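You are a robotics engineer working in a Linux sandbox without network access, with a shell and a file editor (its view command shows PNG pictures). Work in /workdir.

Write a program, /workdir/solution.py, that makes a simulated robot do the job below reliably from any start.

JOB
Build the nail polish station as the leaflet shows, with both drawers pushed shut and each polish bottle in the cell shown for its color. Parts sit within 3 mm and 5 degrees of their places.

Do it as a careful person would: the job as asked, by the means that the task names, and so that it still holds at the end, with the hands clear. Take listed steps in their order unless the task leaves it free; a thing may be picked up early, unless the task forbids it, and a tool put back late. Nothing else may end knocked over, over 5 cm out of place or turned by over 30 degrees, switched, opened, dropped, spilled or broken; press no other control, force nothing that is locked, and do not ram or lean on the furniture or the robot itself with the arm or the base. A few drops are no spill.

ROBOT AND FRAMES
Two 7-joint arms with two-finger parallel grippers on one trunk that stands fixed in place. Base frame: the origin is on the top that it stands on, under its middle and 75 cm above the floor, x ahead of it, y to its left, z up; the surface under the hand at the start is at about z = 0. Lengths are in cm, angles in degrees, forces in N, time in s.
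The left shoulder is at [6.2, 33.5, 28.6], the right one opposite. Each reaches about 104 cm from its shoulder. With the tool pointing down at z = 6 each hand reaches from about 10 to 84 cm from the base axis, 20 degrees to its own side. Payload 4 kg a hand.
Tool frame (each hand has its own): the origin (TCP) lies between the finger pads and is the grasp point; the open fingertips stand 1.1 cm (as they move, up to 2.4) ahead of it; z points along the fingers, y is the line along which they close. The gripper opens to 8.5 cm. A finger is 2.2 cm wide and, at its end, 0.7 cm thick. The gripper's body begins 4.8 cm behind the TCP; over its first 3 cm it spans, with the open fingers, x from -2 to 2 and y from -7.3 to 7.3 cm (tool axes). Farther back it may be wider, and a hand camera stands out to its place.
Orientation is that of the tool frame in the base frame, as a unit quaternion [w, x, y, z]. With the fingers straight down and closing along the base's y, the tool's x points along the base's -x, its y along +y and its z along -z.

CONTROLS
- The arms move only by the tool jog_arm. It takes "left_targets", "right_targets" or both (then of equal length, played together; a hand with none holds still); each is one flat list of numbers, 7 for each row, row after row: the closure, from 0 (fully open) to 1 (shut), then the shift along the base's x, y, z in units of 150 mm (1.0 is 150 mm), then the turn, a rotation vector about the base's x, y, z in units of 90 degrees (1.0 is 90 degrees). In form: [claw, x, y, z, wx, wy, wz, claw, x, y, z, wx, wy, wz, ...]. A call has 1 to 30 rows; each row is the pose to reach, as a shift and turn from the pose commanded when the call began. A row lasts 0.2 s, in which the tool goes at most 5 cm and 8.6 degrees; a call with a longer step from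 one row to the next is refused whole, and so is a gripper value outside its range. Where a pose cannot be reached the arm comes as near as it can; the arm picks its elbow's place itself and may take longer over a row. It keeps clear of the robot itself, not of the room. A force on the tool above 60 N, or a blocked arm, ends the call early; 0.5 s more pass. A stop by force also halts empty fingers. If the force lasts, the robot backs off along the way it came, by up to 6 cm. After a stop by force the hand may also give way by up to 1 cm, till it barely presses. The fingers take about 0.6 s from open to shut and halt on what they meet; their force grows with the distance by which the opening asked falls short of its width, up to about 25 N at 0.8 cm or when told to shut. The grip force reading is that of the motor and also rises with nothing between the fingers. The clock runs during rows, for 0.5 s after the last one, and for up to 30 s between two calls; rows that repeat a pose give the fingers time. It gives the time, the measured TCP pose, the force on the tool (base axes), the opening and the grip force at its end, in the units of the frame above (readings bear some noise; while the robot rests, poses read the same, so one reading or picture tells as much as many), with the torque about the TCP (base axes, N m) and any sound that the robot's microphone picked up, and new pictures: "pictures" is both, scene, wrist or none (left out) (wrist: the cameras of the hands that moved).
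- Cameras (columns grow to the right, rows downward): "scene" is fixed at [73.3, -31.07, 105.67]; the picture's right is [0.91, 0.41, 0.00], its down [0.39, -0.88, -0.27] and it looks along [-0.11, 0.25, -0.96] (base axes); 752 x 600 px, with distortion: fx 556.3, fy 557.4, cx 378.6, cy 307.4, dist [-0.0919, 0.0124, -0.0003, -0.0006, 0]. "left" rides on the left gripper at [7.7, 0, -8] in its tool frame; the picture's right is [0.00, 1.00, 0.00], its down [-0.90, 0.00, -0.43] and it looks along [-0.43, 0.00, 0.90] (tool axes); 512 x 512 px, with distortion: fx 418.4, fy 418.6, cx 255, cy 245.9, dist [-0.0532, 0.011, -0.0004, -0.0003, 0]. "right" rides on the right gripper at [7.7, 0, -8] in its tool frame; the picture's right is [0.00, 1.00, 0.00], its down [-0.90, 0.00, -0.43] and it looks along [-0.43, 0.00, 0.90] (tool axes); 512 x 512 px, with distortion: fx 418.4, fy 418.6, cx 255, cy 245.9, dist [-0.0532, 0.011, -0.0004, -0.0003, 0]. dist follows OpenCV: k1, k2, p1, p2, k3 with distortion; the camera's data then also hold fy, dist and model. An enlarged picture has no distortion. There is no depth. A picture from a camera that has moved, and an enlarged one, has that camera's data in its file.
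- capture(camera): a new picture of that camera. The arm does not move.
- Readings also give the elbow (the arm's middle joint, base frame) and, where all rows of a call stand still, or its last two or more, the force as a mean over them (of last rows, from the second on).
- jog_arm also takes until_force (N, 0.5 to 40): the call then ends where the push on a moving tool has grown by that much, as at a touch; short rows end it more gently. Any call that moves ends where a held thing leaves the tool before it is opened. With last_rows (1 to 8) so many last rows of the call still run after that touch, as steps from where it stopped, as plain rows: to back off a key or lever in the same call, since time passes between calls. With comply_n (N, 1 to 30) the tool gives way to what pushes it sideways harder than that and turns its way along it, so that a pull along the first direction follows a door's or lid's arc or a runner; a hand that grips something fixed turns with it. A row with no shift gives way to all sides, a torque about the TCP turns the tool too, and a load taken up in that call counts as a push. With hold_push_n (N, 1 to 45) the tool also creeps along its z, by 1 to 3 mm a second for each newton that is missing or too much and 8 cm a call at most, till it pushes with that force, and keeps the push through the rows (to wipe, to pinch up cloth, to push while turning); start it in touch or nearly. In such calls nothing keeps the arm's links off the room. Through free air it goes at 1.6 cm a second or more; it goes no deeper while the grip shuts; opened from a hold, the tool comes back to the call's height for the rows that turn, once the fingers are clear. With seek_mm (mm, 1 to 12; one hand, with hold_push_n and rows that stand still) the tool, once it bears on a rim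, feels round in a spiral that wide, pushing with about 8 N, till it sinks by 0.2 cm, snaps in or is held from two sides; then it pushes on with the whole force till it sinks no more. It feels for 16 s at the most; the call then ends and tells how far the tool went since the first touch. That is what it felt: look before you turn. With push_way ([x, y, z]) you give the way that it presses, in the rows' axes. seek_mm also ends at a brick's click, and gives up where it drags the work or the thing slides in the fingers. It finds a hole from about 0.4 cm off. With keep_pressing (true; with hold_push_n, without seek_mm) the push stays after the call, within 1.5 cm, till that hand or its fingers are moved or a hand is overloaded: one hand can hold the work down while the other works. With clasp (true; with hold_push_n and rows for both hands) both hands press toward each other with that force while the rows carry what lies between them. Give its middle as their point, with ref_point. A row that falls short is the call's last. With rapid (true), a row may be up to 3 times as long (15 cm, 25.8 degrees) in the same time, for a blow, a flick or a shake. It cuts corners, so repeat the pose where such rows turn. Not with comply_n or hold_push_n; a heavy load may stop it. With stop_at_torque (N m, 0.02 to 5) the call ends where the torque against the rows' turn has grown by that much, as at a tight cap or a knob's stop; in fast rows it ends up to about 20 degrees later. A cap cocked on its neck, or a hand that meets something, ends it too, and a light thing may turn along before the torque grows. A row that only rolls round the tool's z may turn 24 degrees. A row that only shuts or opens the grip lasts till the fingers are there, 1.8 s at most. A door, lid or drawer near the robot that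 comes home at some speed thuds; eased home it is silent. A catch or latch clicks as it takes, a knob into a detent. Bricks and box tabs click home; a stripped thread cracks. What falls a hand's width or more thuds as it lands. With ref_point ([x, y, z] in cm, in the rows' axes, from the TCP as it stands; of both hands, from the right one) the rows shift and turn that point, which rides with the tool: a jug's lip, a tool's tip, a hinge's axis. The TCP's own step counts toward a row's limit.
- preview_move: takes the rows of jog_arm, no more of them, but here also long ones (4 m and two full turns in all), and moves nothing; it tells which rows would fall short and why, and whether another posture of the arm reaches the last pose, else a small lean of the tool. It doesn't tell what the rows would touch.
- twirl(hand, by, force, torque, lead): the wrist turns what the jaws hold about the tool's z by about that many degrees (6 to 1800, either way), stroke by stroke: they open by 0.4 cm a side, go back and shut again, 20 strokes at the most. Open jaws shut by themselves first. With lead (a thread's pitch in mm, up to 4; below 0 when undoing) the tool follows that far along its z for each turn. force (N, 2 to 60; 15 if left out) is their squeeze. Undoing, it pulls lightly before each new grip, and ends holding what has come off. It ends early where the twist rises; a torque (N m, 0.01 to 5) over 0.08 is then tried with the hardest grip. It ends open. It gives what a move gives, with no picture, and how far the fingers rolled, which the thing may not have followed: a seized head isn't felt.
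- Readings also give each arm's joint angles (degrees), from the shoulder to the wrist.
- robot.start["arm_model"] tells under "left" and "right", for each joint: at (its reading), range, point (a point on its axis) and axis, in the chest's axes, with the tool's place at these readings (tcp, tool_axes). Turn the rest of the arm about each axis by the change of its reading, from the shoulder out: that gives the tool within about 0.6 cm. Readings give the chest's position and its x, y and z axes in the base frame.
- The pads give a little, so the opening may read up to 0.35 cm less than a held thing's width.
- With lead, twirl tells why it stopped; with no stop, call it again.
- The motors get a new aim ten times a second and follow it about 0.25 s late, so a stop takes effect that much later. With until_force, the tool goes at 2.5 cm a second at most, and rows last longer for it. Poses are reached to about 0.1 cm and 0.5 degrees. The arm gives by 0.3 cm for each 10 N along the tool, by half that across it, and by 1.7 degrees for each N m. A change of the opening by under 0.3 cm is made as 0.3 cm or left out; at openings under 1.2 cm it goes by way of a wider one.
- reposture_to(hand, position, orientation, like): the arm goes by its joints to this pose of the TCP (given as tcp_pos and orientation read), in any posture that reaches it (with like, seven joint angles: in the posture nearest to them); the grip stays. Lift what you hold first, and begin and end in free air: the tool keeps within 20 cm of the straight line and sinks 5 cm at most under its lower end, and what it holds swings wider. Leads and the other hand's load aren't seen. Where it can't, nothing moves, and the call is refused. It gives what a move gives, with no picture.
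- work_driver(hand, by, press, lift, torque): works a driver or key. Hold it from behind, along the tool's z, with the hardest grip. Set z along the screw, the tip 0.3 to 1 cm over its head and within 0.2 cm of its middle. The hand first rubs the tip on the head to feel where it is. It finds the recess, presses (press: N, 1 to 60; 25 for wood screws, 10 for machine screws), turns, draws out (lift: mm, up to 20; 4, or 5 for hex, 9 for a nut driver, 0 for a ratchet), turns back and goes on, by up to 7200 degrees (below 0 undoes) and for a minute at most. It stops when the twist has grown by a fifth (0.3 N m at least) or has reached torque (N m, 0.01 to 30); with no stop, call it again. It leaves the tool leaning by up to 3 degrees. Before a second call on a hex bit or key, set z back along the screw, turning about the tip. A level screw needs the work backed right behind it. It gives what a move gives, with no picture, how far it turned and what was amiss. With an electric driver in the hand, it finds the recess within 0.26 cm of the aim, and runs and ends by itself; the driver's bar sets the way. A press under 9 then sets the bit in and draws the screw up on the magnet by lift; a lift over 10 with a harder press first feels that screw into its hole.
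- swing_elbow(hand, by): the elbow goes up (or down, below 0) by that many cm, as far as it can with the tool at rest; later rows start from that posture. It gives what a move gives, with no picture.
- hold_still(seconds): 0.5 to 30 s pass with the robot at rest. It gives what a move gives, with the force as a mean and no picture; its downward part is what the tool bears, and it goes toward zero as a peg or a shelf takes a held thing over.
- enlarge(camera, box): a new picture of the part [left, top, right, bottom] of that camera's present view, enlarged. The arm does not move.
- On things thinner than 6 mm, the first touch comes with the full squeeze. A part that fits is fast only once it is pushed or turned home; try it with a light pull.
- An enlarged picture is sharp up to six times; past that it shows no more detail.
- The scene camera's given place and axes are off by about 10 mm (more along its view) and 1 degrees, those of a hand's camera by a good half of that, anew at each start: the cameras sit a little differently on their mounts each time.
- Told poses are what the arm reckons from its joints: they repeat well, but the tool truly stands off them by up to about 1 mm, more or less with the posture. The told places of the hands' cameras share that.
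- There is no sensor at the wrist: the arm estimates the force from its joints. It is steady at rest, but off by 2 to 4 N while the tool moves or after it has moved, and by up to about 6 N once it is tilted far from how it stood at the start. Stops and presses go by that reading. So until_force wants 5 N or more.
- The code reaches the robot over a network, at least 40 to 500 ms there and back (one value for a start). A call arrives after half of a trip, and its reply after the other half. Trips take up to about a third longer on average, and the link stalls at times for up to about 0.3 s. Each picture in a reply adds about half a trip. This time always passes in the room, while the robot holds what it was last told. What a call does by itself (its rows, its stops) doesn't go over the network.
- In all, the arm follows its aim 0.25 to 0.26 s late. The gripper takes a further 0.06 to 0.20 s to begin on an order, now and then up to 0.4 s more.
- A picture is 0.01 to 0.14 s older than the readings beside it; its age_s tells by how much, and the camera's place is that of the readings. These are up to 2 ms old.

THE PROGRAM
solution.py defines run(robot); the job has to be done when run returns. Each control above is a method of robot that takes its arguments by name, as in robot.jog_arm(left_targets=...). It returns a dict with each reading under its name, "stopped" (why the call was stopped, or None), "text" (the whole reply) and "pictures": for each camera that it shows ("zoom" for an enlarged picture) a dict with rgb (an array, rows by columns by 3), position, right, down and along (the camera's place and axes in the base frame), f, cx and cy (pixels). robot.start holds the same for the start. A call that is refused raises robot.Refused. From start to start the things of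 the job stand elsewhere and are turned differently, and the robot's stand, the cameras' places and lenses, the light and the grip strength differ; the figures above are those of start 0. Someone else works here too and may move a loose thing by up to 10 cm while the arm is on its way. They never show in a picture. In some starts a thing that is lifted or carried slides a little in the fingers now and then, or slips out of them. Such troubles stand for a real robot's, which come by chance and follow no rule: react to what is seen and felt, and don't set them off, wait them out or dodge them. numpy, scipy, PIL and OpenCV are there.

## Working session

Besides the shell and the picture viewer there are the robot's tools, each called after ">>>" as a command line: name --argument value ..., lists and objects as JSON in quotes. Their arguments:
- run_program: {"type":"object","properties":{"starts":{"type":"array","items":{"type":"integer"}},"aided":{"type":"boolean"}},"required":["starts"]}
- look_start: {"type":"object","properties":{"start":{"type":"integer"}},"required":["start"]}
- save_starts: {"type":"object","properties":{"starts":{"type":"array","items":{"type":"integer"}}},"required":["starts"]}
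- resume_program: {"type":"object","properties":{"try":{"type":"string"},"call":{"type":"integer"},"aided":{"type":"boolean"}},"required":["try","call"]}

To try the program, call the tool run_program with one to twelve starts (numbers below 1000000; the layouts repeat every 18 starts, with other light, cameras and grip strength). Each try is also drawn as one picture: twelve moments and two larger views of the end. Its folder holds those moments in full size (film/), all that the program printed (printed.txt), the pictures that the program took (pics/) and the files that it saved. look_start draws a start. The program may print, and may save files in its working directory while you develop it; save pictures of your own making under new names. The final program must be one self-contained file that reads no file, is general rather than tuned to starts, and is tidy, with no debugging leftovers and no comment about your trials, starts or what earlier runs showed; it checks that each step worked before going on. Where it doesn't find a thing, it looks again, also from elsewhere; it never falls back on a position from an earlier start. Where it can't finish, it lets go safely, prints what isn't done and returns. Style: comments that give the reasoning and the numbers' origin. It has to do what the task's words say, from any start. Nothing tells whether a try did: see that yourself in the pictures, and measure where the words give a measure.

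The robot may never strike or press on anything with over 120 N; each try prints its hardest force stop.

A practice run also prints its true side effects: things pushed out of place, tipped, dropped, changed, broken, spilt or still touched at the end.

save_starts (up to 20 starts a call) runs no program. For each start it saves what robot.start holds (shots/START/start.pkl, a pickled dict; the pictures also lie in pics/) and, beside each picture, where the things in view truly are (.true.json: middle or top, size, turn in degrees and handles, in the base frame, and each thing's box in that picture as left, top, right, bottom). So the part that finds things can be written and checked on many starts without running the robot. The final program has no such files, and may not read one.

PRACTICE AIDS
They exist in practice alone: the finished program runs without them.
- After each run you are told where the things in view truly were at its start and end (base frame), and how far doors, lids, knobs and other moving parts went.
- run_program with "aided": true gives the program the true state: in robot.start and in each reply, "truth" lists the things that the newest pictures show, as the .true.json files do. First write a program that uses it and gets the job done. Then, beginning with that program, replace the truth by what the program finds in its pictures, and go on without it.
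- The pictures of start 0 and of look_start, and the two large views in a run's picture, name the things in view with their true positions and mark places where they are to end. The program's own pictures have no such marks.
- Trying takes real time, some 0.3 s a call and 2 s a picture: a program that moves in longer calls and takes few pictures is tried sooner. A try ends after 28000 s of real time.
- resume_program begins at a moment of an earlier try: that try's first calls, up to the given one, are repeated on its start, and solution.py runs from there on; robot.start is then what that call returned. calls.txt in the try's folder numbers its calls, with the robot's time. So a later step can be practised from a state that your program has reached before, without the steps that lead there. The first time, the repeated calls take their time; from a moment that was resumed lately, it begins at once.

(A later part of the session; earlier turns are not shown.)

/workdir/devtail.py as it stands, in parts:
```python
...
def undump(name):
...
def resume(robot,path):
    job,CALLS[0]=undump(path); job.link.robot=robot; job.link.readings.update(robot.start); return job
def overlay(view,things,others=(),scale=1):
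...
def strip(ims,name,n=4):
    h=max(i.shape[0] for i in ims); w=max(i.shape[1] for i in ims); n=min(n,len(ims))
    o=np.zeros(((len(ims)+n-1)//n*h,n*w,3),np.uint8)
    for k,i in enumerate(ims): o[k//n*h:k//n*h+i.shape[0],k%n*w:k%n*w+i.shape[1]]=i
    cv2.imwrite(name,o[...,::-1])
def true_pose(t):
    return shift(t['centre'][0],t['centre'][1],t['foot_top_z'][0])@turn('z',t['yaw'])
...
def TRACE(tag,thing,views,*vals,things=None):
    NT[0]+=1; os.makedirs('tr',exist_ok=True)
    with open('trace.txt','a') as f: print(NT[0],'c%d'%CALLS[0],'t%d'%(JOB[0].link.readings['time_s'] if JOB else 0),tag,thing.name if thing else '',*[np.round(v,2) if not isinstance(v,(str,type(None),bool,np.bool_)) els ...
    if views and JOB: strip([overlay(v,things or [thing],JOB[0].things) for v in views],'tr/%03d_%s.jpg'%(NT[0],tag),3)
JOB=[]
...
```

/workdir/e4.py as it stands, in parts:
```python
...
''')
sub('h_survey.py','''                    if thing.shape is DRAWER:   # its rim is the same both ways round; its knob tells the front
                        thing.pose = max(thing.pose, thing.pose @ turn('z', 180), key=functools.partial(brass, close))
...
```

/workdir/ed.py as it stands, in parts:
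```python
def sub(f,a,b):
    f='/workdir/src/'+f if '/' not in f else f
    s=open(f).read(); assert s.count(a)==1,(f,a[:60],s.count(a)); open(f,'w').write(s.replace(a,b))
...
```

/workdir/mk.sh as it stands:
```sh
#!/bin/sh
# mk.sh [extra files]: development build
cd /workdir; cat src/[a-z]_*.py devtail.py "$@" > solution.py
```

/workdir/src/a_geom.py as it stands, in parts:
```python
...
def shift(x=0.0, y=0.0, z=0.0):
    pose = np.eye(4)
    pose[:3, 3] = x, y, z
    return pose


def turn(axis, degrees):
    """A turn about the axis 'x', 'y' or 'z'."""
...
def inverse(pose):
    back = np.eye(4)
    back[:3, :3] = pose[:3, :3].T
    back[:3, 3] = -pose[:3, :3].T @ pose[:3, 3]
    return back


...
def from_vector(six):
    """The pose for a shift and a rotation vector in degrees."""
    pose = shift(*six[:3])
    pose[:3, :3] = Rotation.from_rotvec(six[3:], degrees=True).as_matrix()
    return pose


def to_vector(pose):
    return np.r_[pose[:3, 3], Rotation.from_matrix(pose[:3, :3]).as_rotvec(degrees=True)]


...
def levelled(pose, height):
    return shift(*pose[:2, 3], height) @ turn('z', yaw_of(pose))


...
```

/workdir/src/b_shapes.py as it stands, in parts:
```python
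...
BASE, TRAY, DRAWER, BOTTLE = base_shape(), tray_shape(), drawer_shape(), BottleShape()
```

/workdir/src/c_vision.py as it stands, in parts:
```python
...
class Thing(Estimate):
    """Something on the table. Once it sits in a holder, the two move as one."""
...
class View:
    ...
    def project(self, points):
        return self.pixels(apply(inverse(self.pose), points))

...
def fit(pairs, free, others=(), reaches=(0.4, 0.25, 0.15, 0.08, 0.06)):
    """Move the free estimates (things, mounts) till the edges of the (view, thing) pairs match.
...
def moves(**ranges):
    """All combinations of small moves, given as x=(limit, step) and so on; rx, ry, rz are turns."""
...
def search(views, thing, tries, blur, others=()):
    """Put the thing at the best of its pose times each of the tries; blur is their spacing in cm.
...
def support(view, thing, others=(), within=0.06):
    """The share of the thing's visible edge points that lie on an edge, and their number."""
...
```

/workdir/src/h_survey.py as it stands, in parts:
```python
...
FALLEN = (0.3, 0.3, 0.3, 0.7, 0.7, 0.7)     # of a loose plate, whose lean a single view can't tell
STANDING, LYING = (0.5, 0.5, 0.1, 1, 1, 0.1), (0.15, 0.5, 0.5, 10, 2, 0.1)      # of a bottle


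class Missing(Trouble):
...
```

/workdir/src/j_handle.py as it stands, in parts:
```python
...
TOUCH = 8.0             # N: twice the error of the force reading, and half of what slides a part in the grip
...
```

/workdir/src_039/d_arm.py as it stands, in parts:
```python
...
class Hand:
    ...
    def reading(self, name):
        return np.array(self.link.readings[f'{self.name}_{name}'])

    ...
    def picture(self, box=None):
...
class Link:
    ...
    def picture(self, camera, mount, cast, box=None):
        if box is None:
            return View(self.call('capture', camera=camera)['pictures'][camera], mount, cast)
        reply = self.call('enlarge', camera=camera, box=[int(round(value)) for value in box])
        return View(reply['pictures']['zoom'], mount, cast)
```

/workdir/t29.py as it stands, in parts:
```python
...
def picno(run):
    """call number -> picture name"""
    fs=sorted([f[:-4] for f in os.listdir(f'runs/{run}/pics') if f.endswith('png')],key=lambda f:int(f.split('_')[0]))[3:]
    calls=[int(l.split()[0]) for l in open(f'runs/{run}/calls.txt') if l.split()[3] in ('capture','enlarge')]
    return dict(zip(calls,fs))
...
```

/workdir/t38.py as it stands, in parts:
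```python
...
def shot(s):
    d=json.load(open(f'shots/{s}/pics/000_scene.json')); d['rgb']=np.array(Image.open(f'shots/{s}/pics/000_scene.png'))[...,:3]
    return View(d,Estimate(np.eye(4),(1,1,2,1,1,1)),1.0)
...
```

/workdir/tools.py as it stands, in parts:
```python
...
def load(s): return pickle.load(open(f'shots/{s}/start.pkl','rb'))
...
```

```bash
cd /workdir; cat > t62.py <<'E'
exec(open('t38.py').read().split("if __name__=='__main__':\n    bad")[0])
ims=[]
for s in (2046,3072):
    v=shot(s); T=json.load(open(f'shots/{s}/pics/000_scene.true.json')); T=T if isinstance(T,list) else T['things']
    b=[t for t in T if 'base' in t['name']]
    seen = Thing('base', BASE, true_pose(b[0]))
    search([v], seen, moves(x=(4, 0.25), y=(4, 0.25), rz=(3, 1.5)), 0.25)
    print(to_vector(inverse(true_pose(b[0]))@seen.pose))
    c=v.project(seen.middle).astype(int); im=overlay(v,[seen],scale=3); ims.append(im[max(c[1]*3-300,0):c[1]*3+300,max(c[0]*3-300,0):c[0]*3+300])
strip(ims,'v/a.jpg')
E
python3 t62.py; sed -n 297,312p runs/051_start2074/trace.txt | cut -c1-200
```

```text
[3.75 -3.5 0 0 0 0]
[-1 -3.25 0 0 0 0]
297 c342 t702 trouble  no grip on the drawer suits both where it is and where it goes
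298 c342 t702 CK  trouble
299 c342 t702 plan drawer left [1.22 -4.8 3.71 0 156 0] 3.9
300 c346 t709 settle drawer 0.97 311
301 c346 t709 front drawer 0.64 -0.01
302 c346 t709 approach drawer 0.1 0.69
303 c348 t711 settle drawer 0.97 205
304 c348 t711 front drawer 0.64 0.0
305 c348 t711 approach drawer 0.1 0.67
306 c350 t715 grip drawer 0.41 0.4
307 c359 t731 measure drawer [0.08 -0.02 -0.07 0.43 -0.03 -0.06] [-0.07 0.17 0.07 -0.22 -0.07 0.02]
308 c359 t731 confirm drawer [0.98 1] [112 197]
309 c360 t733 CK  over drawer
310 c363 t735 measure drawer [0.08 -0.02 -0.11 0.51 -0.11 -0.08] [-0 0 -0 -0.02 -0.02 0.03]
311 c363 t735 confirm drawer [0.93 1] [113 198]
312 c364 t738 lower drawer 0.0 0.17 [0.1 -1 -1]
```

View /workdir/v/a.jpg

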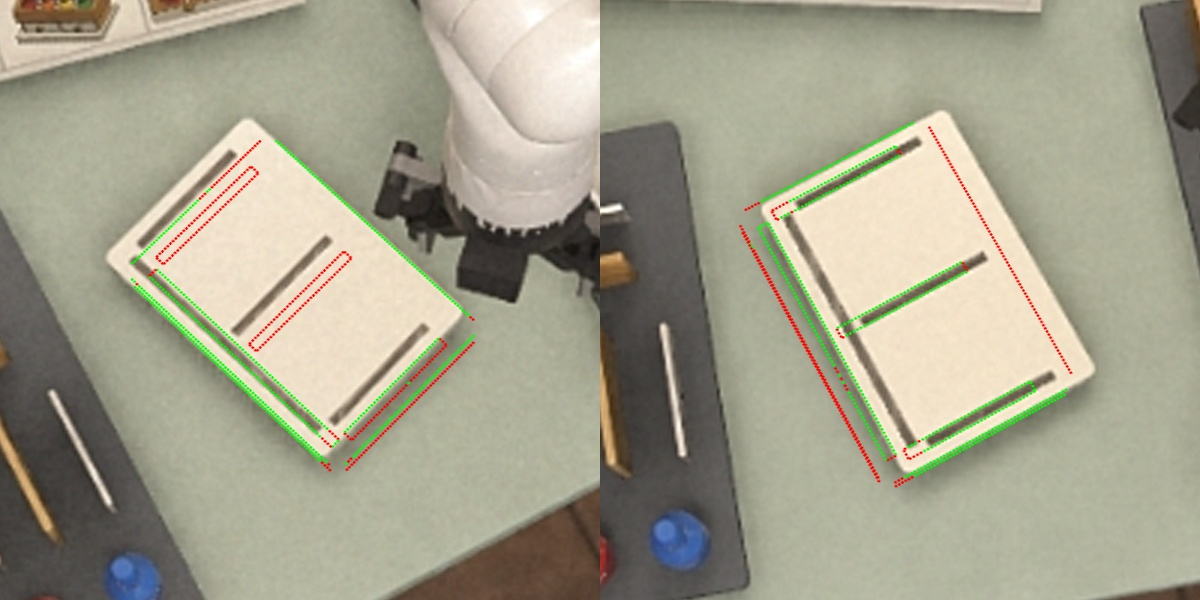

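```bash
cd /workdir; cat > t62.py <<'E'
exec(open('t38.py').read().split("if __name__=='__main__':\n    bad")[0])
R=[]
for s in sorted(map(int,os.listdir('shots'))):
    v=shot(s); T=json.load(open(f'shots/{s}/pics/000_scene.true.json')); T=T if isinstance(T,list) else T['things']
    b=[t for t in T if 'base' in t['name']]
    if not b: continue
    seen = Thing('base', BASE, true_pose(b[0]))
    search([v], seen, moves(x=(9, 0.25), y=(9, 0.25), rz=(4.5, 1.5)), 0.25)
    e=to_vector(inverse(true_pose(b[0]))@seen.pose); R.append((s,np.hypot(*e[:2]),np.abs(e[:2]).max(),e[5]))
R=np.array(R); print(len(R),np.percentile(R[:,1],[50,80,90,95,99,100])); print(R[np.argsort(-R[:,2])[:12]])
E
timeout 550 python3 t62.py; cat src/f_look.py; sed -n 200,299p src/l_build.py
```

```text
178 [1.6 2.57 3.04 3.45 4.43 6.52]
[[2046 6.52 5.5 0]
 [3072 4.85 4.75 0]
 [3004 4.27 4 0]
 [10 3.82 3.75 1.5]
 [3006 3.82 3.75 1.5]
 [3027 3.82 3.75 1.5]
 [2016 3.72 3.5 0]
 [2009 4.3 3.5 0]
 [2072 3.4 3.25 0]
 [2014 3.26 3.25 0]
 [2065 3.26 3.25 -1.5]
 [2050 3.04 3 0]]
# --------------------------------------------------------------------------
# Aiming the cameras.
# --------------------------------------------------------------------------

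def camera_on(point, azimuth, elevation, distance, roll=0):
    """The tool pose whose camera looks down at point, heading along azimuth."""
    camera = (turn('z', azimuth) @ turn('y', elevation - 90) @ turn('z', roll)
              @ turn('y', 25.46) @ DOWN @ CAMERA)
    # The point is to show a little above the picture's middle, clear of the fingers.
    camera[:3, 3] = point - distance * camera[:3, :3] @ unit((0, -0.1, 1))
    return camera @ inverse(CAMERA)


def frame_on(view, points):
    """The square of a view's pixels that holds the points, for an enlarged picture."""
    pixels = np.clip(view.project(points), 0, view.size)
    low, high = pixels.min(axis=0), pixels.max(axis=0)
    side = np.clip(1.15 * (high - low).max() + 16, view.size.min() / 5, view.size.min())
    corner = np.clip((low + high - side) / 2, 0, view.size - side)
    return [*corner, *(corner + side)]


class Looker(Room):
    """A room with cameras: the scene camera (hand None), and one on each hand."""

    def __init__(self, robot):
        super().__init__(robot)
        self.scene_mount = Estimate(np.eye(4), (1, 1, 2, 1, 1, 1))
        self.scene_cast = np.ones(3)
        mounts = {'scene': self.scene_mount, **{hand.name: hand.mount for hand in self.hands}}
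        self.lenses = {name: View(robot.start['pictures'][name], mount) for name, mount in mounts.items()}

    def picture(self, hand=None, box=None):
        """A picture that knows where the robot itself is in the way."""
        if hand:
            view = hand.picture(box)
        else:
            mount = Estimate(self.scene_mount.pose, (0.3, 0.3, 0.3, 0.15, 0.15, 0.3))
            view = self.link.picture('scene', mount, self.scene_cast, box)
        for arm in self.hands:
            view.blockers.append((arm.tool, finger_boxes(round(arm.gap, 1))))
            if arm is not hand:
                links = arm.chain.spheres(arm.joints)[0]
                view.blockers += [(arm.tool, HAND_BOXES),
                                  (np.eye(4), np.stack([links - LINK_RADIUS, links + LINK_RADIUS], axis=1))]
        return view

    def close_up(self, hand, points):
        """A picture of the points, enlarged where that gains anything."""
        lens = self.lenses[hand.name if hand else 'scene']
        if hand:
            lens.told = hand.tool @ CAMERA
        box = frame_on(lens, points)
        return self.picture(hand, box if box[2] - box[0] < 0.8 * lens.size.min() else None)

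    def viewpoints(self, hand, points, elevations, distances, busy=(), merit=None, ignore=()):
        """Tool poses from which the hand's camera sees the points, the best first.

        busy are postures that the other arm will take meanwhile; the last of them blocks the view.
        merit rates a camera's place beyond what it sees of the points.
        """
        centre = (points.min(axis=0) + points.max(axis=0)) / 2
        poses = [camera_on(centre, azimuth, elevation, distance, roll) for azimuth in range(0, 360, 20)
                 for elevation in elevations for distance in distances for roll in (0, 90, 180, 270)]
        ray = apply(inverse(hand.tool @ CAMERA), centre)
        if ray[2] < max(distances) + 5 and np.all(np.abs(ray[:2] / ray[2] + (0, 0.1)) < 0.2):
            poses.append(hand.tool)     # it may do to stay
        joints, spare = hand.chain.solve(poses)
        screens = [(thing.pose, thing.shape.boxes) for thing in self.standing(*ignore)
                   if np.linalg.norm(thing.middle - centre) < thing.radius + max(distances)]
        screens += [(body.tools[-1], np.r_[finger_boxes(body.gap), HAND_BOXES]) for body in busy[-1:]]
        scores, seen = np.full(len(poses), -np.inf), {}
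        for i in np.flatnonzero(spare > SPARE):
            eye = (poses[i] @ CAMERA)[:3, 3]
            place = tuple(np.round(eye / 4))
            if place not in seen:
                seen[place] = 1 - np.any([hidden(points, eye, *screen) for screen in screens], axis=0).mean()
            way = np.abs(joints[i] - hand.joints).max()
            scores[i] = (seen[place] + (merit(eye) if merit else 0) + min(spare[i], 20) / 200
                         - way / 1000 + 0.1 * (way < 3))
        for i in np.argsort(-scores)[:np.isfinite(scores).sum()]:
            body = self.body(hand, joints[i], poses[i]) if hand.held else Body(hand, joints[i], poses[i], FULL_GAP)
            if (all(body.from_body(other) > ARMS_APART for other in busy)
                    and body.from_things(self.standing(), 1.5) > 3):
                yield poses[i]

    def go_and_see(self, hand, viewpoints):
        """Take the hand to the first of the viewpoints that it has a way to. False if there is none."""
        for pose in itertools.islice(viewpoints, 6):
            if apart(hand.tool, pose)[0] > 0.5:
                if not self.route(hand, pose):
                    continue
                self.travel(hand, pose)
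            if hand.closure and not hand.held:      # open fingers hide less
                hand.set_gap(FULL_GAP)
            return True
        return False


        tools = np.array([[backed(way[0] @ grip.tool, HOVER), *(way @ grip.tool), backed(way[-1] @ grip.tool, RETREAT)]
                          for grip in grips])
        found = self.best_run(tools, grips[0].opening, self.standing(panel), np.array([grip.cost for grip in grips]))
        return found and Plan(found[0], grips[found[1]], panel.pose, 0, found[2], found[2], 0.0)

    def next_drawer(self):
        """Put in whichever drawer is easiest, into whichever opening is free, and push it shut."""
        seated = [drawer for drawer in self.drawers if drawer.holder]
        if all(map(is_shut, seated)):
            seats = [seat for seat in DRAWER_SEATS if all(drawer.seat[0, 3] * seat[0, 3] < 0 for drawer in seated)]
            drawers = [drawer for drawer in self.drawers if self.hand_with(drawer)] or \
                      [drawer for drawer in self.drawers if not drawer.holder]

            def cost(pair):
                plan = self.plan(pair[0], self.base.pose @ drawer_way(pair[1]))
                return plan.cost if plan else np.inf
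            self.slide_in(*min(itertools.product(drawers, seats), key=cost))
        self.push_shut(next(drawer for drawer in self.drawers if drawer.holder and not is_shut(drawer)))

    def slide_in(self, drawer, seat):
        """Set a drawer into its opening, far enough for it to rest there."""
        plan, way = self.bring(drawer, self.base, drawer_way(seat))
        hand, (_, before, within) = plan.hand, way
        self.carry(hand, raised(self.base.pose @ before, 0.5))
        for attempt, aside in enumerate((0, 0, 0.15, -0.15, 0.3, -0.3)):      # the opening leaves 0.1 a side
            self.measure(hand, self.base, [self.third_view(plan, self.base, way)] if attempt == 1 else [])
            # Aimed a hair low, its back edge is sure to lie on the base.
            aim, out = shift(aside, 0, -0.08), None
            self.carry(hand, self.base.pose @ aim @ before)
            try:
                out = self.feel_in(hand, seat, aim @ drawn_out(seat, 8.3))      # 1.3 cm in between the panels
                if out > -8.9:
                    out = self.feel_in(hand, seat, aim @ within)
            finally:
                if out is None or out < -7:     # it must not stay half under the tray
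                    self.carry(hand, raised(self.base.pose @ before, 0.3), 0.5)
            if out >= -7:
                self.let_go(hand, hand.grip.opening)
                return drawer.sit_in(self.base, seat @ shift(0, out))
        raise Trouble('the drawer does not go in')

    def feel_in(self, hand, seat, goal):
        """Slide the held drawer toward a pose in the base, till it meets something. Returns its y from the seat."""
        way = inverse(self.base.pose) @ hand.tool @ hand.in_hand
        hand.nudge(self.base.pose[:3, 1] * (goal[1, 3] - way[1, 3]), 0.3, until_force=TOUCH)
        self.measure(hand, self.base)
        TRACE('enter', hand.held, [], to_vector(inverse(self.base.pose @ goal) @ hand.held.pose), hand.reading('wrist_force'))  # DEV
        return (inverse(self.base.pose @ seat) @ hand.held.pose)[1, 3]

    def push_shut(self, drawer):
        """Push on a drawer's knob with the edge of the shut fingers."""
        seat = min(DRAWER_SEATS, key=lambda seat: apart(seat, drawer.seat)[0])
        out = (inverse(seat) @ drawer.seat)[1, 3]

        def tool(y, z, lean, flip):
            """The fingers' edge at the knob of a drawer that is y from shut."""
            edge = seat @ shift(0, y - 6.5, z + 1.5) @ turn('z', -90) @ turn('y', lean) @ shift(1.1)
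            return backed(edge @ turn('z', flip) @ DOWN, fingertip(0))

        # The hand is wider than the fingers, so it leans out to keep off the tray. Where the drawer
        # opens away from the robot, reach may be short: then it begins leaning in, and rights itself.
        leans = [(first, last, flip) for first, last in ((10, 10), (20, 20), (30, 30), (-5, 10), (-15, 10))
                 for flip in (0, 180)]
        runs = np.array([[tool(out - 1.2, 7, first, flip), tool(out - 1.2, 0, first, flip),
                          tool(out / 2 - 0.4, 0, (first + last) / 2, flip), tool(0.35, 0, last, flip)]
                         for first, last, flip in leans])
        found = self.best_run(self.base.pose @ runs, 0.0, self.standing(drawer),
                              np.array([(last - first) / 10 for first, last, _ in leans]))
        if not found:
            raise Trouble('no hand can get at the knob of the drawer')
        hand, index, _ = found
        (above, behind, _, shut), (_, *push) = runs[index], leans[index]
        hand.set_gap(0)
        self.travel(hand, self.base.pose @ above)
        self.move(hand, self.base.pose @ behind, 1.5)
        # Aimed well past shut, the push ends by touch. Much more force than that would shove the station.
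        stopped = hand.line(self.base.pose @ shift(0, 0.5) @ shut, 0.5, until_force=TOUCH)
        reached = hand.tool @ inverse(tool(0, 0, *push)) @ seat     # the drawer is at least this far in
        TRACE('pushed', drawer, [], to_vector(inverse(self.base.pose @ shut) @ hand.tool), hand.reading('wrist_force'), stopped)  # DEV
        self.move(hand, shift(*self.base.pose[:3, :3] @ (0, -1.5, 3)) @ hand.tool, 1.5)
        hand.set_gap(FULL_GAP)
        drawer.seat = seat.copy()
        views = self.both_views(hand, [self.base])
        self.fit_anchor(views, self.base)
        # Measured against the station as it stands now, since a drawer that jams takes the station along.
        out = (inverse(self.base.pose @ seat) @ reached)[1, 3]
        TRACE('shut', drawer, views, out, brass(views[0], self.base.pose @ seat).mean(), things=[self.base])  # DEV
        if out < -0.45 or not stopped and max(brass(view, self.base.pose @ seat).mean() for view in views) < 0.2:
            drawer.seat = seat @ shift(0, min(out, 0) - 1)
            raise Trouble('the drawer is not shut yet')
        drawer.seat = seat


def run(robot):
    builder = Builder(robot)
    JOB.append(builder)  # DEV
    try:
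        builder.build()
    finally:
        builder.finish()
```

```bash
cd /workdir; cat > t63.py <<'E'
exec(open('t38.py').read().split("if __name__=='__main__':\n    bad")[0])
rng=np.random.default_rng(1); res={}
V={'old':(moves(x=(4.5, 0.3), y=(4.5, 0.3), z=(2, 0.5), rz=(4, 2)), 0.4),'new':(moves(x=(8, 0.4), y=(8, 0.4), z=(2, 1), rz=(4, 2)), 0.4),'fine':(moves(x=(8, 0.3), y=(8, 0.3), z=(2, 1), rz=(4, 2)), 0.4)}
runs=[r for r in sorted(os.listdir('runs')) if r[:3] in ('051','046')][int(sys.argv[1])::2]
for run in runs:
    T=[l.split() for l in open(f'runs/{run}/trace.txt') if len(l.split())>4 and l[0].isdigit()]
    cal=[l for l in T if l[3]=='calibrate'][:2]; P=picno(run)
    line=' '.join(cal[1]); base=from_vector(np.array(line.split('[')[2].split(']')[0].split(),float)); base=levelled(base,0)
    names=[P[c] for c in sorted(P) if c<=int(cal[1][1][1:]) and P[c].split('_')[1] in ('left','right')][::2]
    for n in names:
        v=pic(run,n); a=rng.uniform(0,6.28); yaw=rng.normal(0,1)
        for k,far in (('old',2),('new',2),('new',6.5),('fine',6.5)):
            seen=Thing('base',BASE,shift(far*np.cos(a),far*np.sin(a))@base@turn('z',yaw),(2,2,2,2,2,3)); t0=time.time()
            search([v],seen,*V[k]); fit([(v,seen)],[seen],reaches=(0.4,0.4,0.25,0.15,0.08))
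            res.setdefault((k,far),[]).append((support(v,seen)[0]>0.75,time.time()-t0))
for k in res: print(k,len(res[k]),np.mean(res[k],axis=0))
E
(timeout 570 python3 t63.py 0 > o0.txt 2>&1 &) ; timeout 570 python3 t63.py 1 > o1.txt 2>&1; sleep 10; cat o0.txt o1.txt
```

```text
('old', 2) 48 [1 0.72]
('new', 2) 48 [1 0.72]
('new', 6.5) 48 [0.98 0.7]
('fine', 6.5) 48 [1 1.26]
('old', 2) 48 [1 0.72]
('new', 2) 48 [1 0.72]
('new', 6.5) 48 [1 0.71]
('fine', 6.5) 48 [1 1.26]
```

```bash
cd /workdir; python3 - <<'E'
from ed import *
sub('h_survey.py','moves(x=(4.5, 0.3), y=(4.5, 0.3), z=(2, 0.5), rz=(4, 2))','moves(x=(SCENE_ERROR, 0.3), y=(SCENE_ERROR, 0.3), z=(2, 1), rz=(4, 2))')
sub('h_survey.py','moves(x=(4, 0.25), y=(4, 0.25), rz=(3, 1.5))','moves(x=(SCENE_ERROR, 0.25), y=(SCENE_ERROR, 0.25), rz=(3, 1.5))')
sub('h_survey.py','''# of a bottle
''','''# of a bottle
SCENE_ERROR = 8.0       # cm at the table: four times what the scene camera's 1 cm and 1 degree come to from 1 m
''')
E
ls runs/051_start2074/tr | sed -n '/^25[4-9]/p;/^2[6-9]/p' | tr '\n' ' '; sed -n 303,316p runs/051_start2074/calls.txt | cut -c1-260; python3 cat.py runs/051_start2074/tr/264_settle.jpg runs/051_start2074/tr/267_settle.jpg runs/051_start2074/tr/261_settle.jpg runs/051_start2074/tr/279_settle.jpg
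```

```text
256_settle.jpg 259_settle.jpg 260_settle.jpg 261_settle.jpg 264_settle.jpg 267_settle.jpg 270_trouble.jpg 272_settle.jpg 273_trouble.jpg 276_settle.jpg 279_settle.jpg 282_trouble.jpg 284_settle.jpg 285_trouble.jpg 288_settle.jpg 291_settle.jpg 294_trouble.jpg 296_settle.jpg 297_trouble.jpg 303 642.7 s enlarge
304 644.8 s jog_arm
305 648.8 s reposture_to
306 648.9 s capture
307 649.4 s capture
308 651.2 s jog_arm
309 651.4 s capture
310 652.7 s jog_arm
311 654.0 s jog_arm
312 654.2 s capture
313 656.5 s jog_arm
314 660.8 s reposture_to
315 661.0 s enlarge
316 662.5 s capture
```

View /workdir/v/a.jpg

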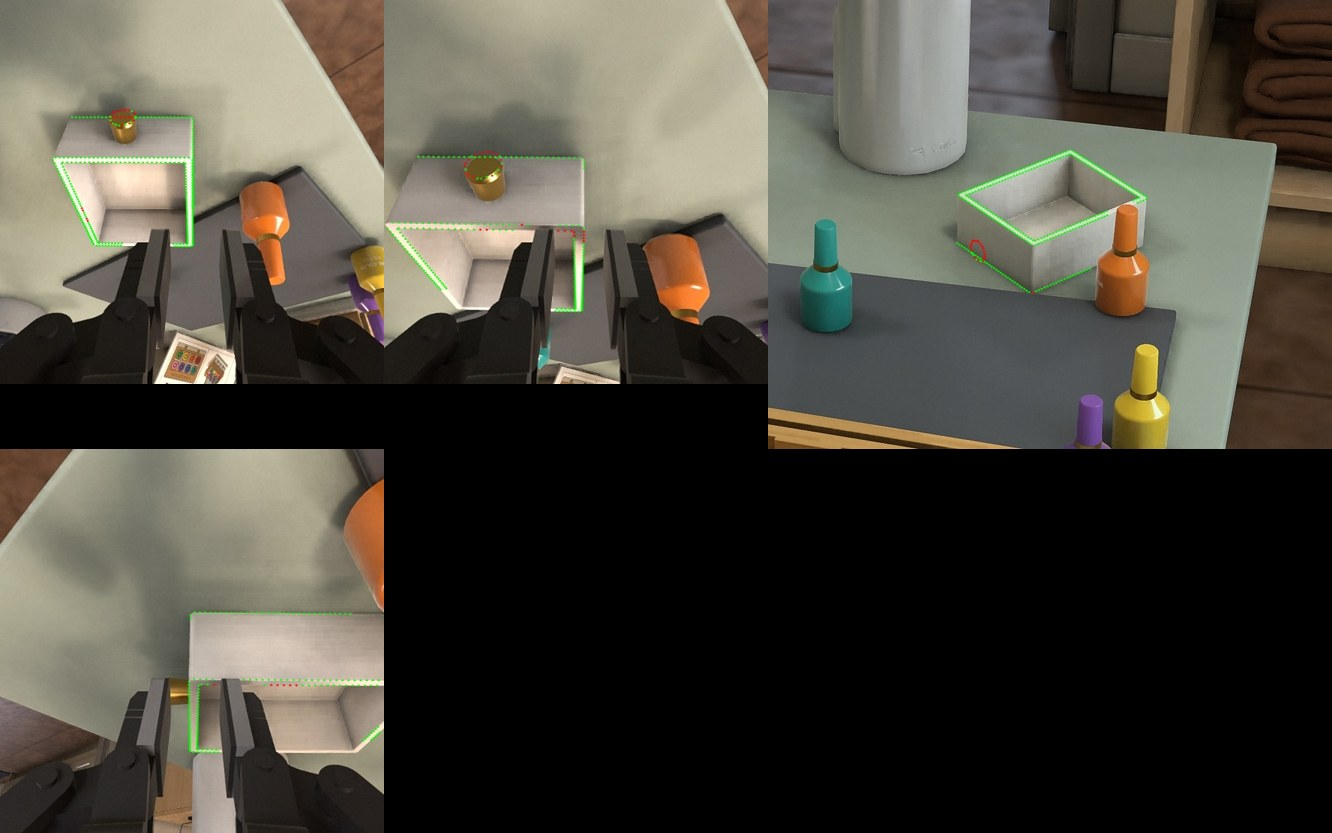

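```bash
cd /workdir; python3 cat.py runs/051_start2074/tr/270_trouble.jpg runs/051_start2074/tr/282_trouble.jpg runs/051_start2074/tr/294_trouble.jpg; cat > t64.py <<'E'
exec(open('t38.py').read().split("if __name__=='__main__':\n    bad")[0])
for c in (312,325,338):
    job,_=undump(f'runs/051_start2074/ck_{c}.pkl'); h=job.hands[0]; R=job.link.readings
    print(c,R['left_tcp_pos'],R['left_joint angles'],R['left_wrist_force'],R['left_elbow'],to_vector(job.failed[-1][1]))
d=[d for d in job.drawers if not d.holder][0]; print(to_vector(d.pose), job.bottles['orange'].middle)
print(h.chain.low if hasattr(h.chain,'low') else vars(h.chain).keys())
E
python3 t64.py; sed -n 95,266p src/d_arm.py
```

```text
312 [25.94, 42.85, 14.57] [-49.8, 16.5, 0.2, 129.7, -20.7, 53.5, -28.6] [0.8, -3.3, -3.4] [13.31, 42.5, 68.9] [26.68 37.83 4.2 110.06 117.38 -23.54]
325 [30.35, 39.06, 14.48] [-10.9, 24.3, -0.3, 115.9, 3.4, 63.4, 4.5] [-0.2, -0.5, -1.7] [22.91, 36.8, 66.9] [25.6 39.06 3.84 175.6 6.09 -36.86]
338 [25.83, 42.7, 14.57] [-53.2, 16.2, -4.0, 130.1, -19.7, 52.6, 149.8] [0.5, -2.1, -4.0] [12.61, 42.69, 68.99] [26.34 38.09 3.86 118.22 -110.72 25.11]
[22.64 33.99 0.09 -0.87 0.37 -176.07] [31.97 32.9 4.39]
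dict_keys(['rest', 'limits', 'points', 'axes', 'tool', 'shoulder', 'wrist_back'])
            frame = frame @ link
        return frame @ self.tool, points, axes

    def solve(self, targets, near=None):
        """Elbow-up joint angles for the tool poses, and the degrees each has to spare (< 0: none)."""
        targets = np.array(targets).reshape(-1, 4, 4)
        if near is None:
            reach = targets[:, :3, 3] - self.wrist_back * targets[:, :3, 2] - self.shoulder
            joints = np.tile([0.0, 35, 0, 85, 0, 60, 0], (len(targets), 1))
            joints[:, 0] = np.degrees(np.arctan2(reach[:, 1], reach[:, 0])) * self.axes[0, 2]
            tool, _, axes = self.forward(joints)    # roll the last joint as near as it gets
            joints[:, 6] = np.degrees(np.arctan2(
                np.sum(np.cross(tool[:, :3, 1], targets[:, :3, 1]) * axes[:, 6], axis=1),
                np.sum(tool[:, :3, 1] * targets[:, :3, 1], axis=1)))
        else:
            joints = np.array(np.broadcast_to(near, (len(targets), 7)), float)
        lever = 30.0    # cm of shift that count as much as a radian of turn
        for _ in range(24):
            tool, points, axes = self.forward(joints)
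            spin = Rotation.from_matrix(targets[:, :3, :3] @ tool[:, :3, :3].transpose(0, 2, 1))
            miss = np.c_[(targets[:, :3, 3] - tool[:, :3, 3]) / lever, spin.as_rotvec()]
            jacobian = np.concatenate([np.cross(axes, tool[:, None, :3, 3] - points) / lever, axes], axis=2)
            solver = jacobian @ np.linalg.inv(jacobian.transpose(0, 2, 1) @ jacobian + 1e-3 * np.eye(6))
            # The spare freedom untwists the upper arm and the forearm, which keeps the elbow up.
            wish = -np.radians(joints) * [0, 0, 0.3, 0, 0.1, 0, 0]
            left = miss - np.einsum('nji,nj->ni', jacobian, wish)
            change = np.degrees(wish + np.einsum('nji,ni->nj', solver, left))
            joints += change / np.maximum(1, np.abs(change).max(axis=1, keepdims=True) / 25)
        if near is None:
            joints = (joints + 180) % 360 - 180
        spare = np.minimum(joints - self.limits[:, 0], self.limits[:, 1] - joints)
        spare[:, 3] = np.minimum(spare[:, 3], joints[:, 3] - 12)    # a stretched elbow follows badly
        return joints, np.where(np.linalg.norm(miss, axis=1) < 0.01, spare.min(axis=1), -1.0)

    def spheres(self, joints):
        """Centres of spheres along the links, from the foot to the wrist, for rows of joint angles."""
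        _, points, _ = self.forward(joints)
        corners = points[:, [0, 1, 3, 5, 6]]
        corners[:, 0, 2] = LINK_RADIUS
        corners[:, 4] = (2 * corners[:, 4] + corners[:, 3]) / 3
        share = np.linspace(0, 1, 7)[1:, None]
        return np.concatenate([corners[:, :1]] + [a[:, None] + share * (b - a)[:, None] for a, b in
                              zip(corners.transpose(1, 0, 2), corners.transpose(1, 0, 2)[1:])], axis=1)


class Hand:
    """One arm with its gripper and camera."""

    def __init__(self, link, name):
        self.link, self.name = link, name
        start = link.readings
        chest = make_pose(start['chest position'], np.array(start['chest axes']).T)
        self.chain = Chain(start['arm_model'][name], chest)
        self.side = 1 if name == 'left' else -1
        self.mount = Estimate(np.eye(4), (0.6, 0.6, 0.6, 0.6, 0.6, 0.6))
        self.posture, self.bent = np.zeros(7), self.mount
        self.cast = np.ones(3)
        self.closure = 0.0
        self.offset = np.zeros(6)
        self.aimed = self.told  # the pose last commanded
        self.held = None        # the thing in the fingers
        self.grip = None        # how it was taken
        self.slip = None        # how it has slid between the pads since
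        self.in_hand = None     # its pose in the tool frame

    def reading(self, name):
        return np.array(self.link.readings[f'{self.name}_{name}'])

    @property
    def joints(self):
        return self.reading('joint angles')

    @property
    def gap(self):
        return float(self.reading('finger_gap'))

    @property
    def told(self):
        w, x, y, z = self.reading('orientation')
        return make_pose(self.reading('tcp_pos'), Rotation.from_quat([x, y, z, w]).as_matrix())

    @property
    def tool(self):
        """The tool's pose in the frame that the camera measures things in."""
        return stepped(self.told, self.offset)

    def picture(self, box=None):
        # Each posture bends the arm a little differently, so each has its own copy of the mount.
        if np.abs(self.joints - self.posture).max() > 0.3:
            self.posture, self.bent = self.joints, self.mount
        self.bent = Estimate(self.bent.pose, [0.15] * 3 + [0.2] * 3)
        view = self.link.picture(self.name, self.bent, self.cast, box)
        # The told camera and the told tool disagree by a millimetre or two, slowly varying with
        # the posture. Steering by the camera's account cancels that against what it sees.
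        self.offset = step_between(self.told, view.told @ inverse(CAMERA))
        return view

    def rows(self, steps, **options):
        """Play rows of (shift, turn) from the present aim. Returns why it stopped, or None."""
        flat = [float(value) for six in steps for value in (self.closure, *six[:3] / 15, *six[3:] / 90)]
        stopped = self.link.call('jog_arm', **{f'{self.name}_targets': flat}, **options)['stopped']
        return self.note_aim(stepped(self.aimed, steps[-1]), stopped)

    def note_aim(self, aim, stopped):
        # The tool scatters by 0.3 mm about its aim, so the aim is the steadier one to step from.
        distance, angle = apart(aim, self.told)
        self.aimed = self.told if stopped or distance > 0.7 or angle > 3 else aim
        return stopped

    def nudge(self, six, pace=3.0, **options):
        """Go straight by a shift and a turn, pace cm (or 2.5 times as many degrees) a row."""
        six = np.r_[six, np.zeros(6 - len(six))]
        count = int(max(1, np.ceil(np.linalg.norm(six[:3]) / pace),
                        np.ceil(np.linalg.norm(six[3:]) / min(2.5 * pace, 8))))
        for first in range(0, count, 30):
            stopped = self.rows([six * (k + 1) / count for k in range(min(30, count - first))], **options)
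            if stopped:
                return stopped
        return None

    def line(self, target, pace=3.0, **options):
        return self.nudge(step_between(stepped(self.aimed, self.offset), target), pace, **options)

    def glide(self, poses, **options):
        """Go through up to 30 poses, a row each."""
        return self.rows([step_between(stepped(self.aimed, self.offset), pose) for pose in poses], **options)

    def swing(self, target, joints):
        """Go by the joints to a pose, in the posture given."""
        aim = stepped(target, -self.offset)
        x, y, z, w = Rotation.from_matrix(aim[:3, :3]).as_quat()
        try:
            reply = self.link.call('reposture_to', hand=self.name, position=aim[:3, 3].tolist(),
                                   orientation=[float(w), float(x), float(y), float(z)],
                                   like=[float(angle) for angle in joints])
            return self.note_aim(aim, reply['stopped'])
        except Trouble:
            # The arc has been checked for room, so it can be gone in straight pieces, feeling the way.
            TRACE('refused', None, [], self.joints, joints)  # DEV
            arc = np.linspace(self.joints, joints, int(np.abs(joints - self.joints).max() / 15) + 2)
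            for pose in [*self.chain.forward(arc)[0][1:-1], target]:
                if stopped := self.line(pose, until_force=20):
                    return stopped
            return None

    def set_gap(self, gap):
        self.closure = float(np.clip(1 - gap / FULL_GAP, 0, 1))
        self.rows([np.zeros(6)] * 2)


class Link:
    """The robot's calls, with the newest of all readings."""

    def __init__(self, robot):
        self.robot = robot
        self.readings = dict(robot.start)

    def call(self, name, **arguments):
        try:
            reply = getattr(self.robot, name)(**arguments)
        except self.robot.Refused as refusal:
            raise Trouble(f'the robot refused {name}: {refusal}') from refusal
        self.readings.update(reply)
        return reply

    def picture(self, camera, mount, cast, box=None):
        if box is None:
            return View(self.call('capture', camera=camera)['pictures'][camera], mount, cast)
        reply = self.call('enlarge', camera=camera, box=[int(round(value)) for value in box])
        return View(reply['pictures']['zoom'], mount, cast)
```

View /workdir/v/a.jpg

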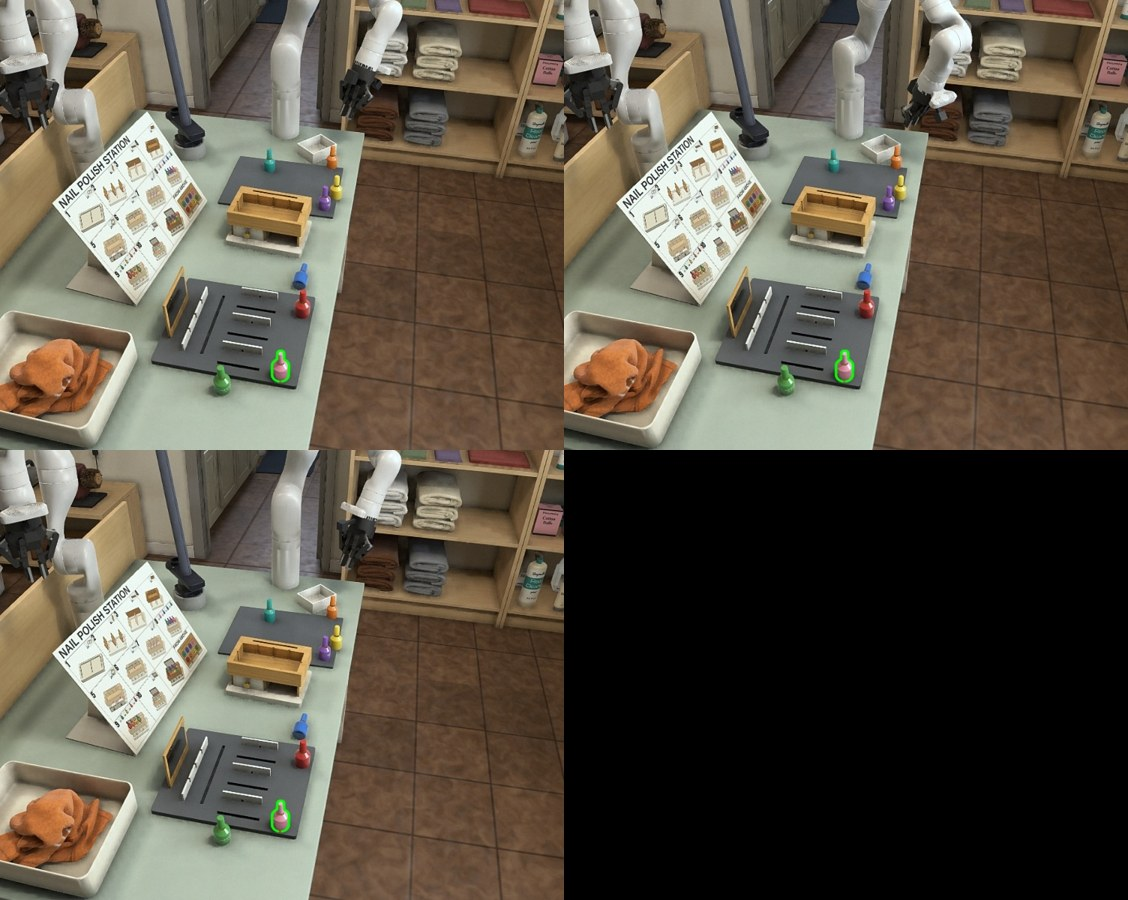

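```bash
cd /workdir; sed -n '349,352p' runs/051_start2074/calls.txt; grep -n "^HOVER" src/*.py; cat > probe.py <<'E'
def run(robot):
    job=resume(robot,'/workdir/runs/051_start2074/ck_312.pkl'); JOB.append(job); h=job.hands[0]; h.aimed=h.told
    target=job.failed[-1][1]; print('at',to_vector(inverse(target)@h.tool),h.joints,h.reading('wrist_force'))
    for k in range(4):
        s=h.line(target,0.5,until_force=TOUCH); print(s,to_vector(inverse(target)@h.tool),h.reading('wrist_force'),h.joints)
        TRACE('probe',None,[job.picture(h)],things=job.drawers)
        if not s: break
    print(h.chain.limits.T)
E
./mk.sh probe.py
```

```text
349 713.9 s jog_arm
350 715.3 s jog_arm
351 717.2 s jog_arm
352 718.2 s jog_arm
src/i_plan.py:72:HOVER = 9.0     # how far back along its fingers the hand stops to look, and how high it lifts
```

>>> resume_program --try "051_start2074" --call 309

```text
start 2074: the program ran to its end; ended at 657 s after 8 calls; force stops 0; side effects: none; picture: runs/052_start2074/film.png
truly, at the start (base frame, cm): station base middle [48.8, -5.1, 0.9], turned 25.0 degrees; short panel middle [81.2, -29.1, 3.1], turned 135.0 degrees; short panel middle [75.5, -23.5, 3.1], turned 135.0 degrees; short panel middle [69.9, -17.8, 3.1], turned 135.0 degrees; long panel middle [68.2, -27.9, 3.1], turned 135.0 degrees; bamboo tray middle [14.7, 7.8, 2.8], turned -47.0 degrees; small drawer middle [35.3, 11.8, 2.7], turned -101.0 degrees; small drawer middle [24.4, 27.9, 2.5], turned -142.0 degrees; long divider middle [65.4, -30.8, 1.9], turned 135.0 degrees; short divider middle [78.3, -26.3, 1.9], turned 135.0 degrees; short divider middle [72.7, -20.6, 1.9], turned 135.0 degrees; short divider middle [67.0, -15.0, 1.9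], turned 135.0 degrees; polish bottle middle [76.7, -9.8, 4.8], turned -130.0 degrees; polish bottle middle [32.2, 32.6, 4.4], turned -41.0 degrees; polish bottle middle [45.4, 23.9, 4.4], turned -152.0 degrees; polish bottle middle [83.7, -34.2, 3.6], turned 99.0 degrees
truly, at the end (base frame, cm): station base middle [48.6, -0.6, 0.9], turned 42.0 degrees; short panel middle [55.1, 5.3, 3.5], turned -139.0 degrees; short panel middle [41.9, -6.4, 3.5], turned -138.0 degrees; short panel middle [48.5, -0.5, 3.5], turned -138.0 degrees; bamboo tray middle [48.1, -0.1, 7.8], turned 42.0 degrees; small drawer middle [45.6, -3.8, 3.7], turned 41.0 degrees; small drawer middle [22.7, 34.0, 1.9], turned -176.0 degrees; long divider middle [65.4, -30.8, 1.9], turned 135.0 degrees; short divider middle [78.3, -26.3, 1.9], turned 135.0 degrees; short divider middle [72.7, -20.6, 1.9], turned 135.0 degrees; short divider middle [67.0, -15.0, 1.9], turned 135.0 degrees; polish bottle middle [76.7, -9.8, 4.8], turned -130.0 degrees; polish bottle middle [32.2, 32.6, 4.4], turned -41.0 degrees; polish bottle middle [45.4, 23.9, 4.4], turned -152.0 degrees; polish bottle middle [83.7, -34.2, 3.6], turned 99.0 degrees; polish bottle middle [23.3, 15.5, 4.4], turned -167.0 degrees
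at [0.43 -0.38 -2.75 0.05 -0.12 -0.11] [-49.2 29.3 -6.2 138.7 -30.2 31.7 -21.9] [0.6 -2.5 -1.2]
stopped in row 2 (left hand): the force on the tool changed by as much as was asked; the commanded pose now lies on the row's line, as far along as the tool got [0.46 -0.34 -2.62 0.05 -0.12 -0.11] [1 -3 -2.5] [-49.1 29.5 -6.2 138.7 -30.4 31.4 -21.8]
stopped in row 2 (left hand): the force on the tool changed by as much as was asked; the commanded pose now lies on the row's line, as far along as the tool got [0.42 -0.32 -2.57 -0.04 -0.15 -0.1] [0.5 -2.9 -2.3] [-49.1 29.6 -6.3 138.7 -30.6 31.3 -21.7]
stopped in row 2 (left hand): the force on the tool changed by as much as was asked; the commanded pose now lies on the row's line, as far along as the tool got [0.35 -0.35 -2.47 -0.04 0.02 -0.02] [0.6 -1.2 -2.1] [-48.6 29.6 -6.2 138.9 -30.6 31 -21.9]
stopped in row 2 (left hand): the force on the tool changed by as much as was asked; the commanded pose now lies on the row's line, as far along as the tool got [0.38 -0.31 -2.42 0.04 0.06 -0.11] [0.7 -1.9 -1.8] [-48.6 29.7 -6.2 138.9 -30.8 30.9 -21.8]
[[-175 -126 -175 2 -175 -117 -175]
 [175 126 175 145 175 117 175]]
```

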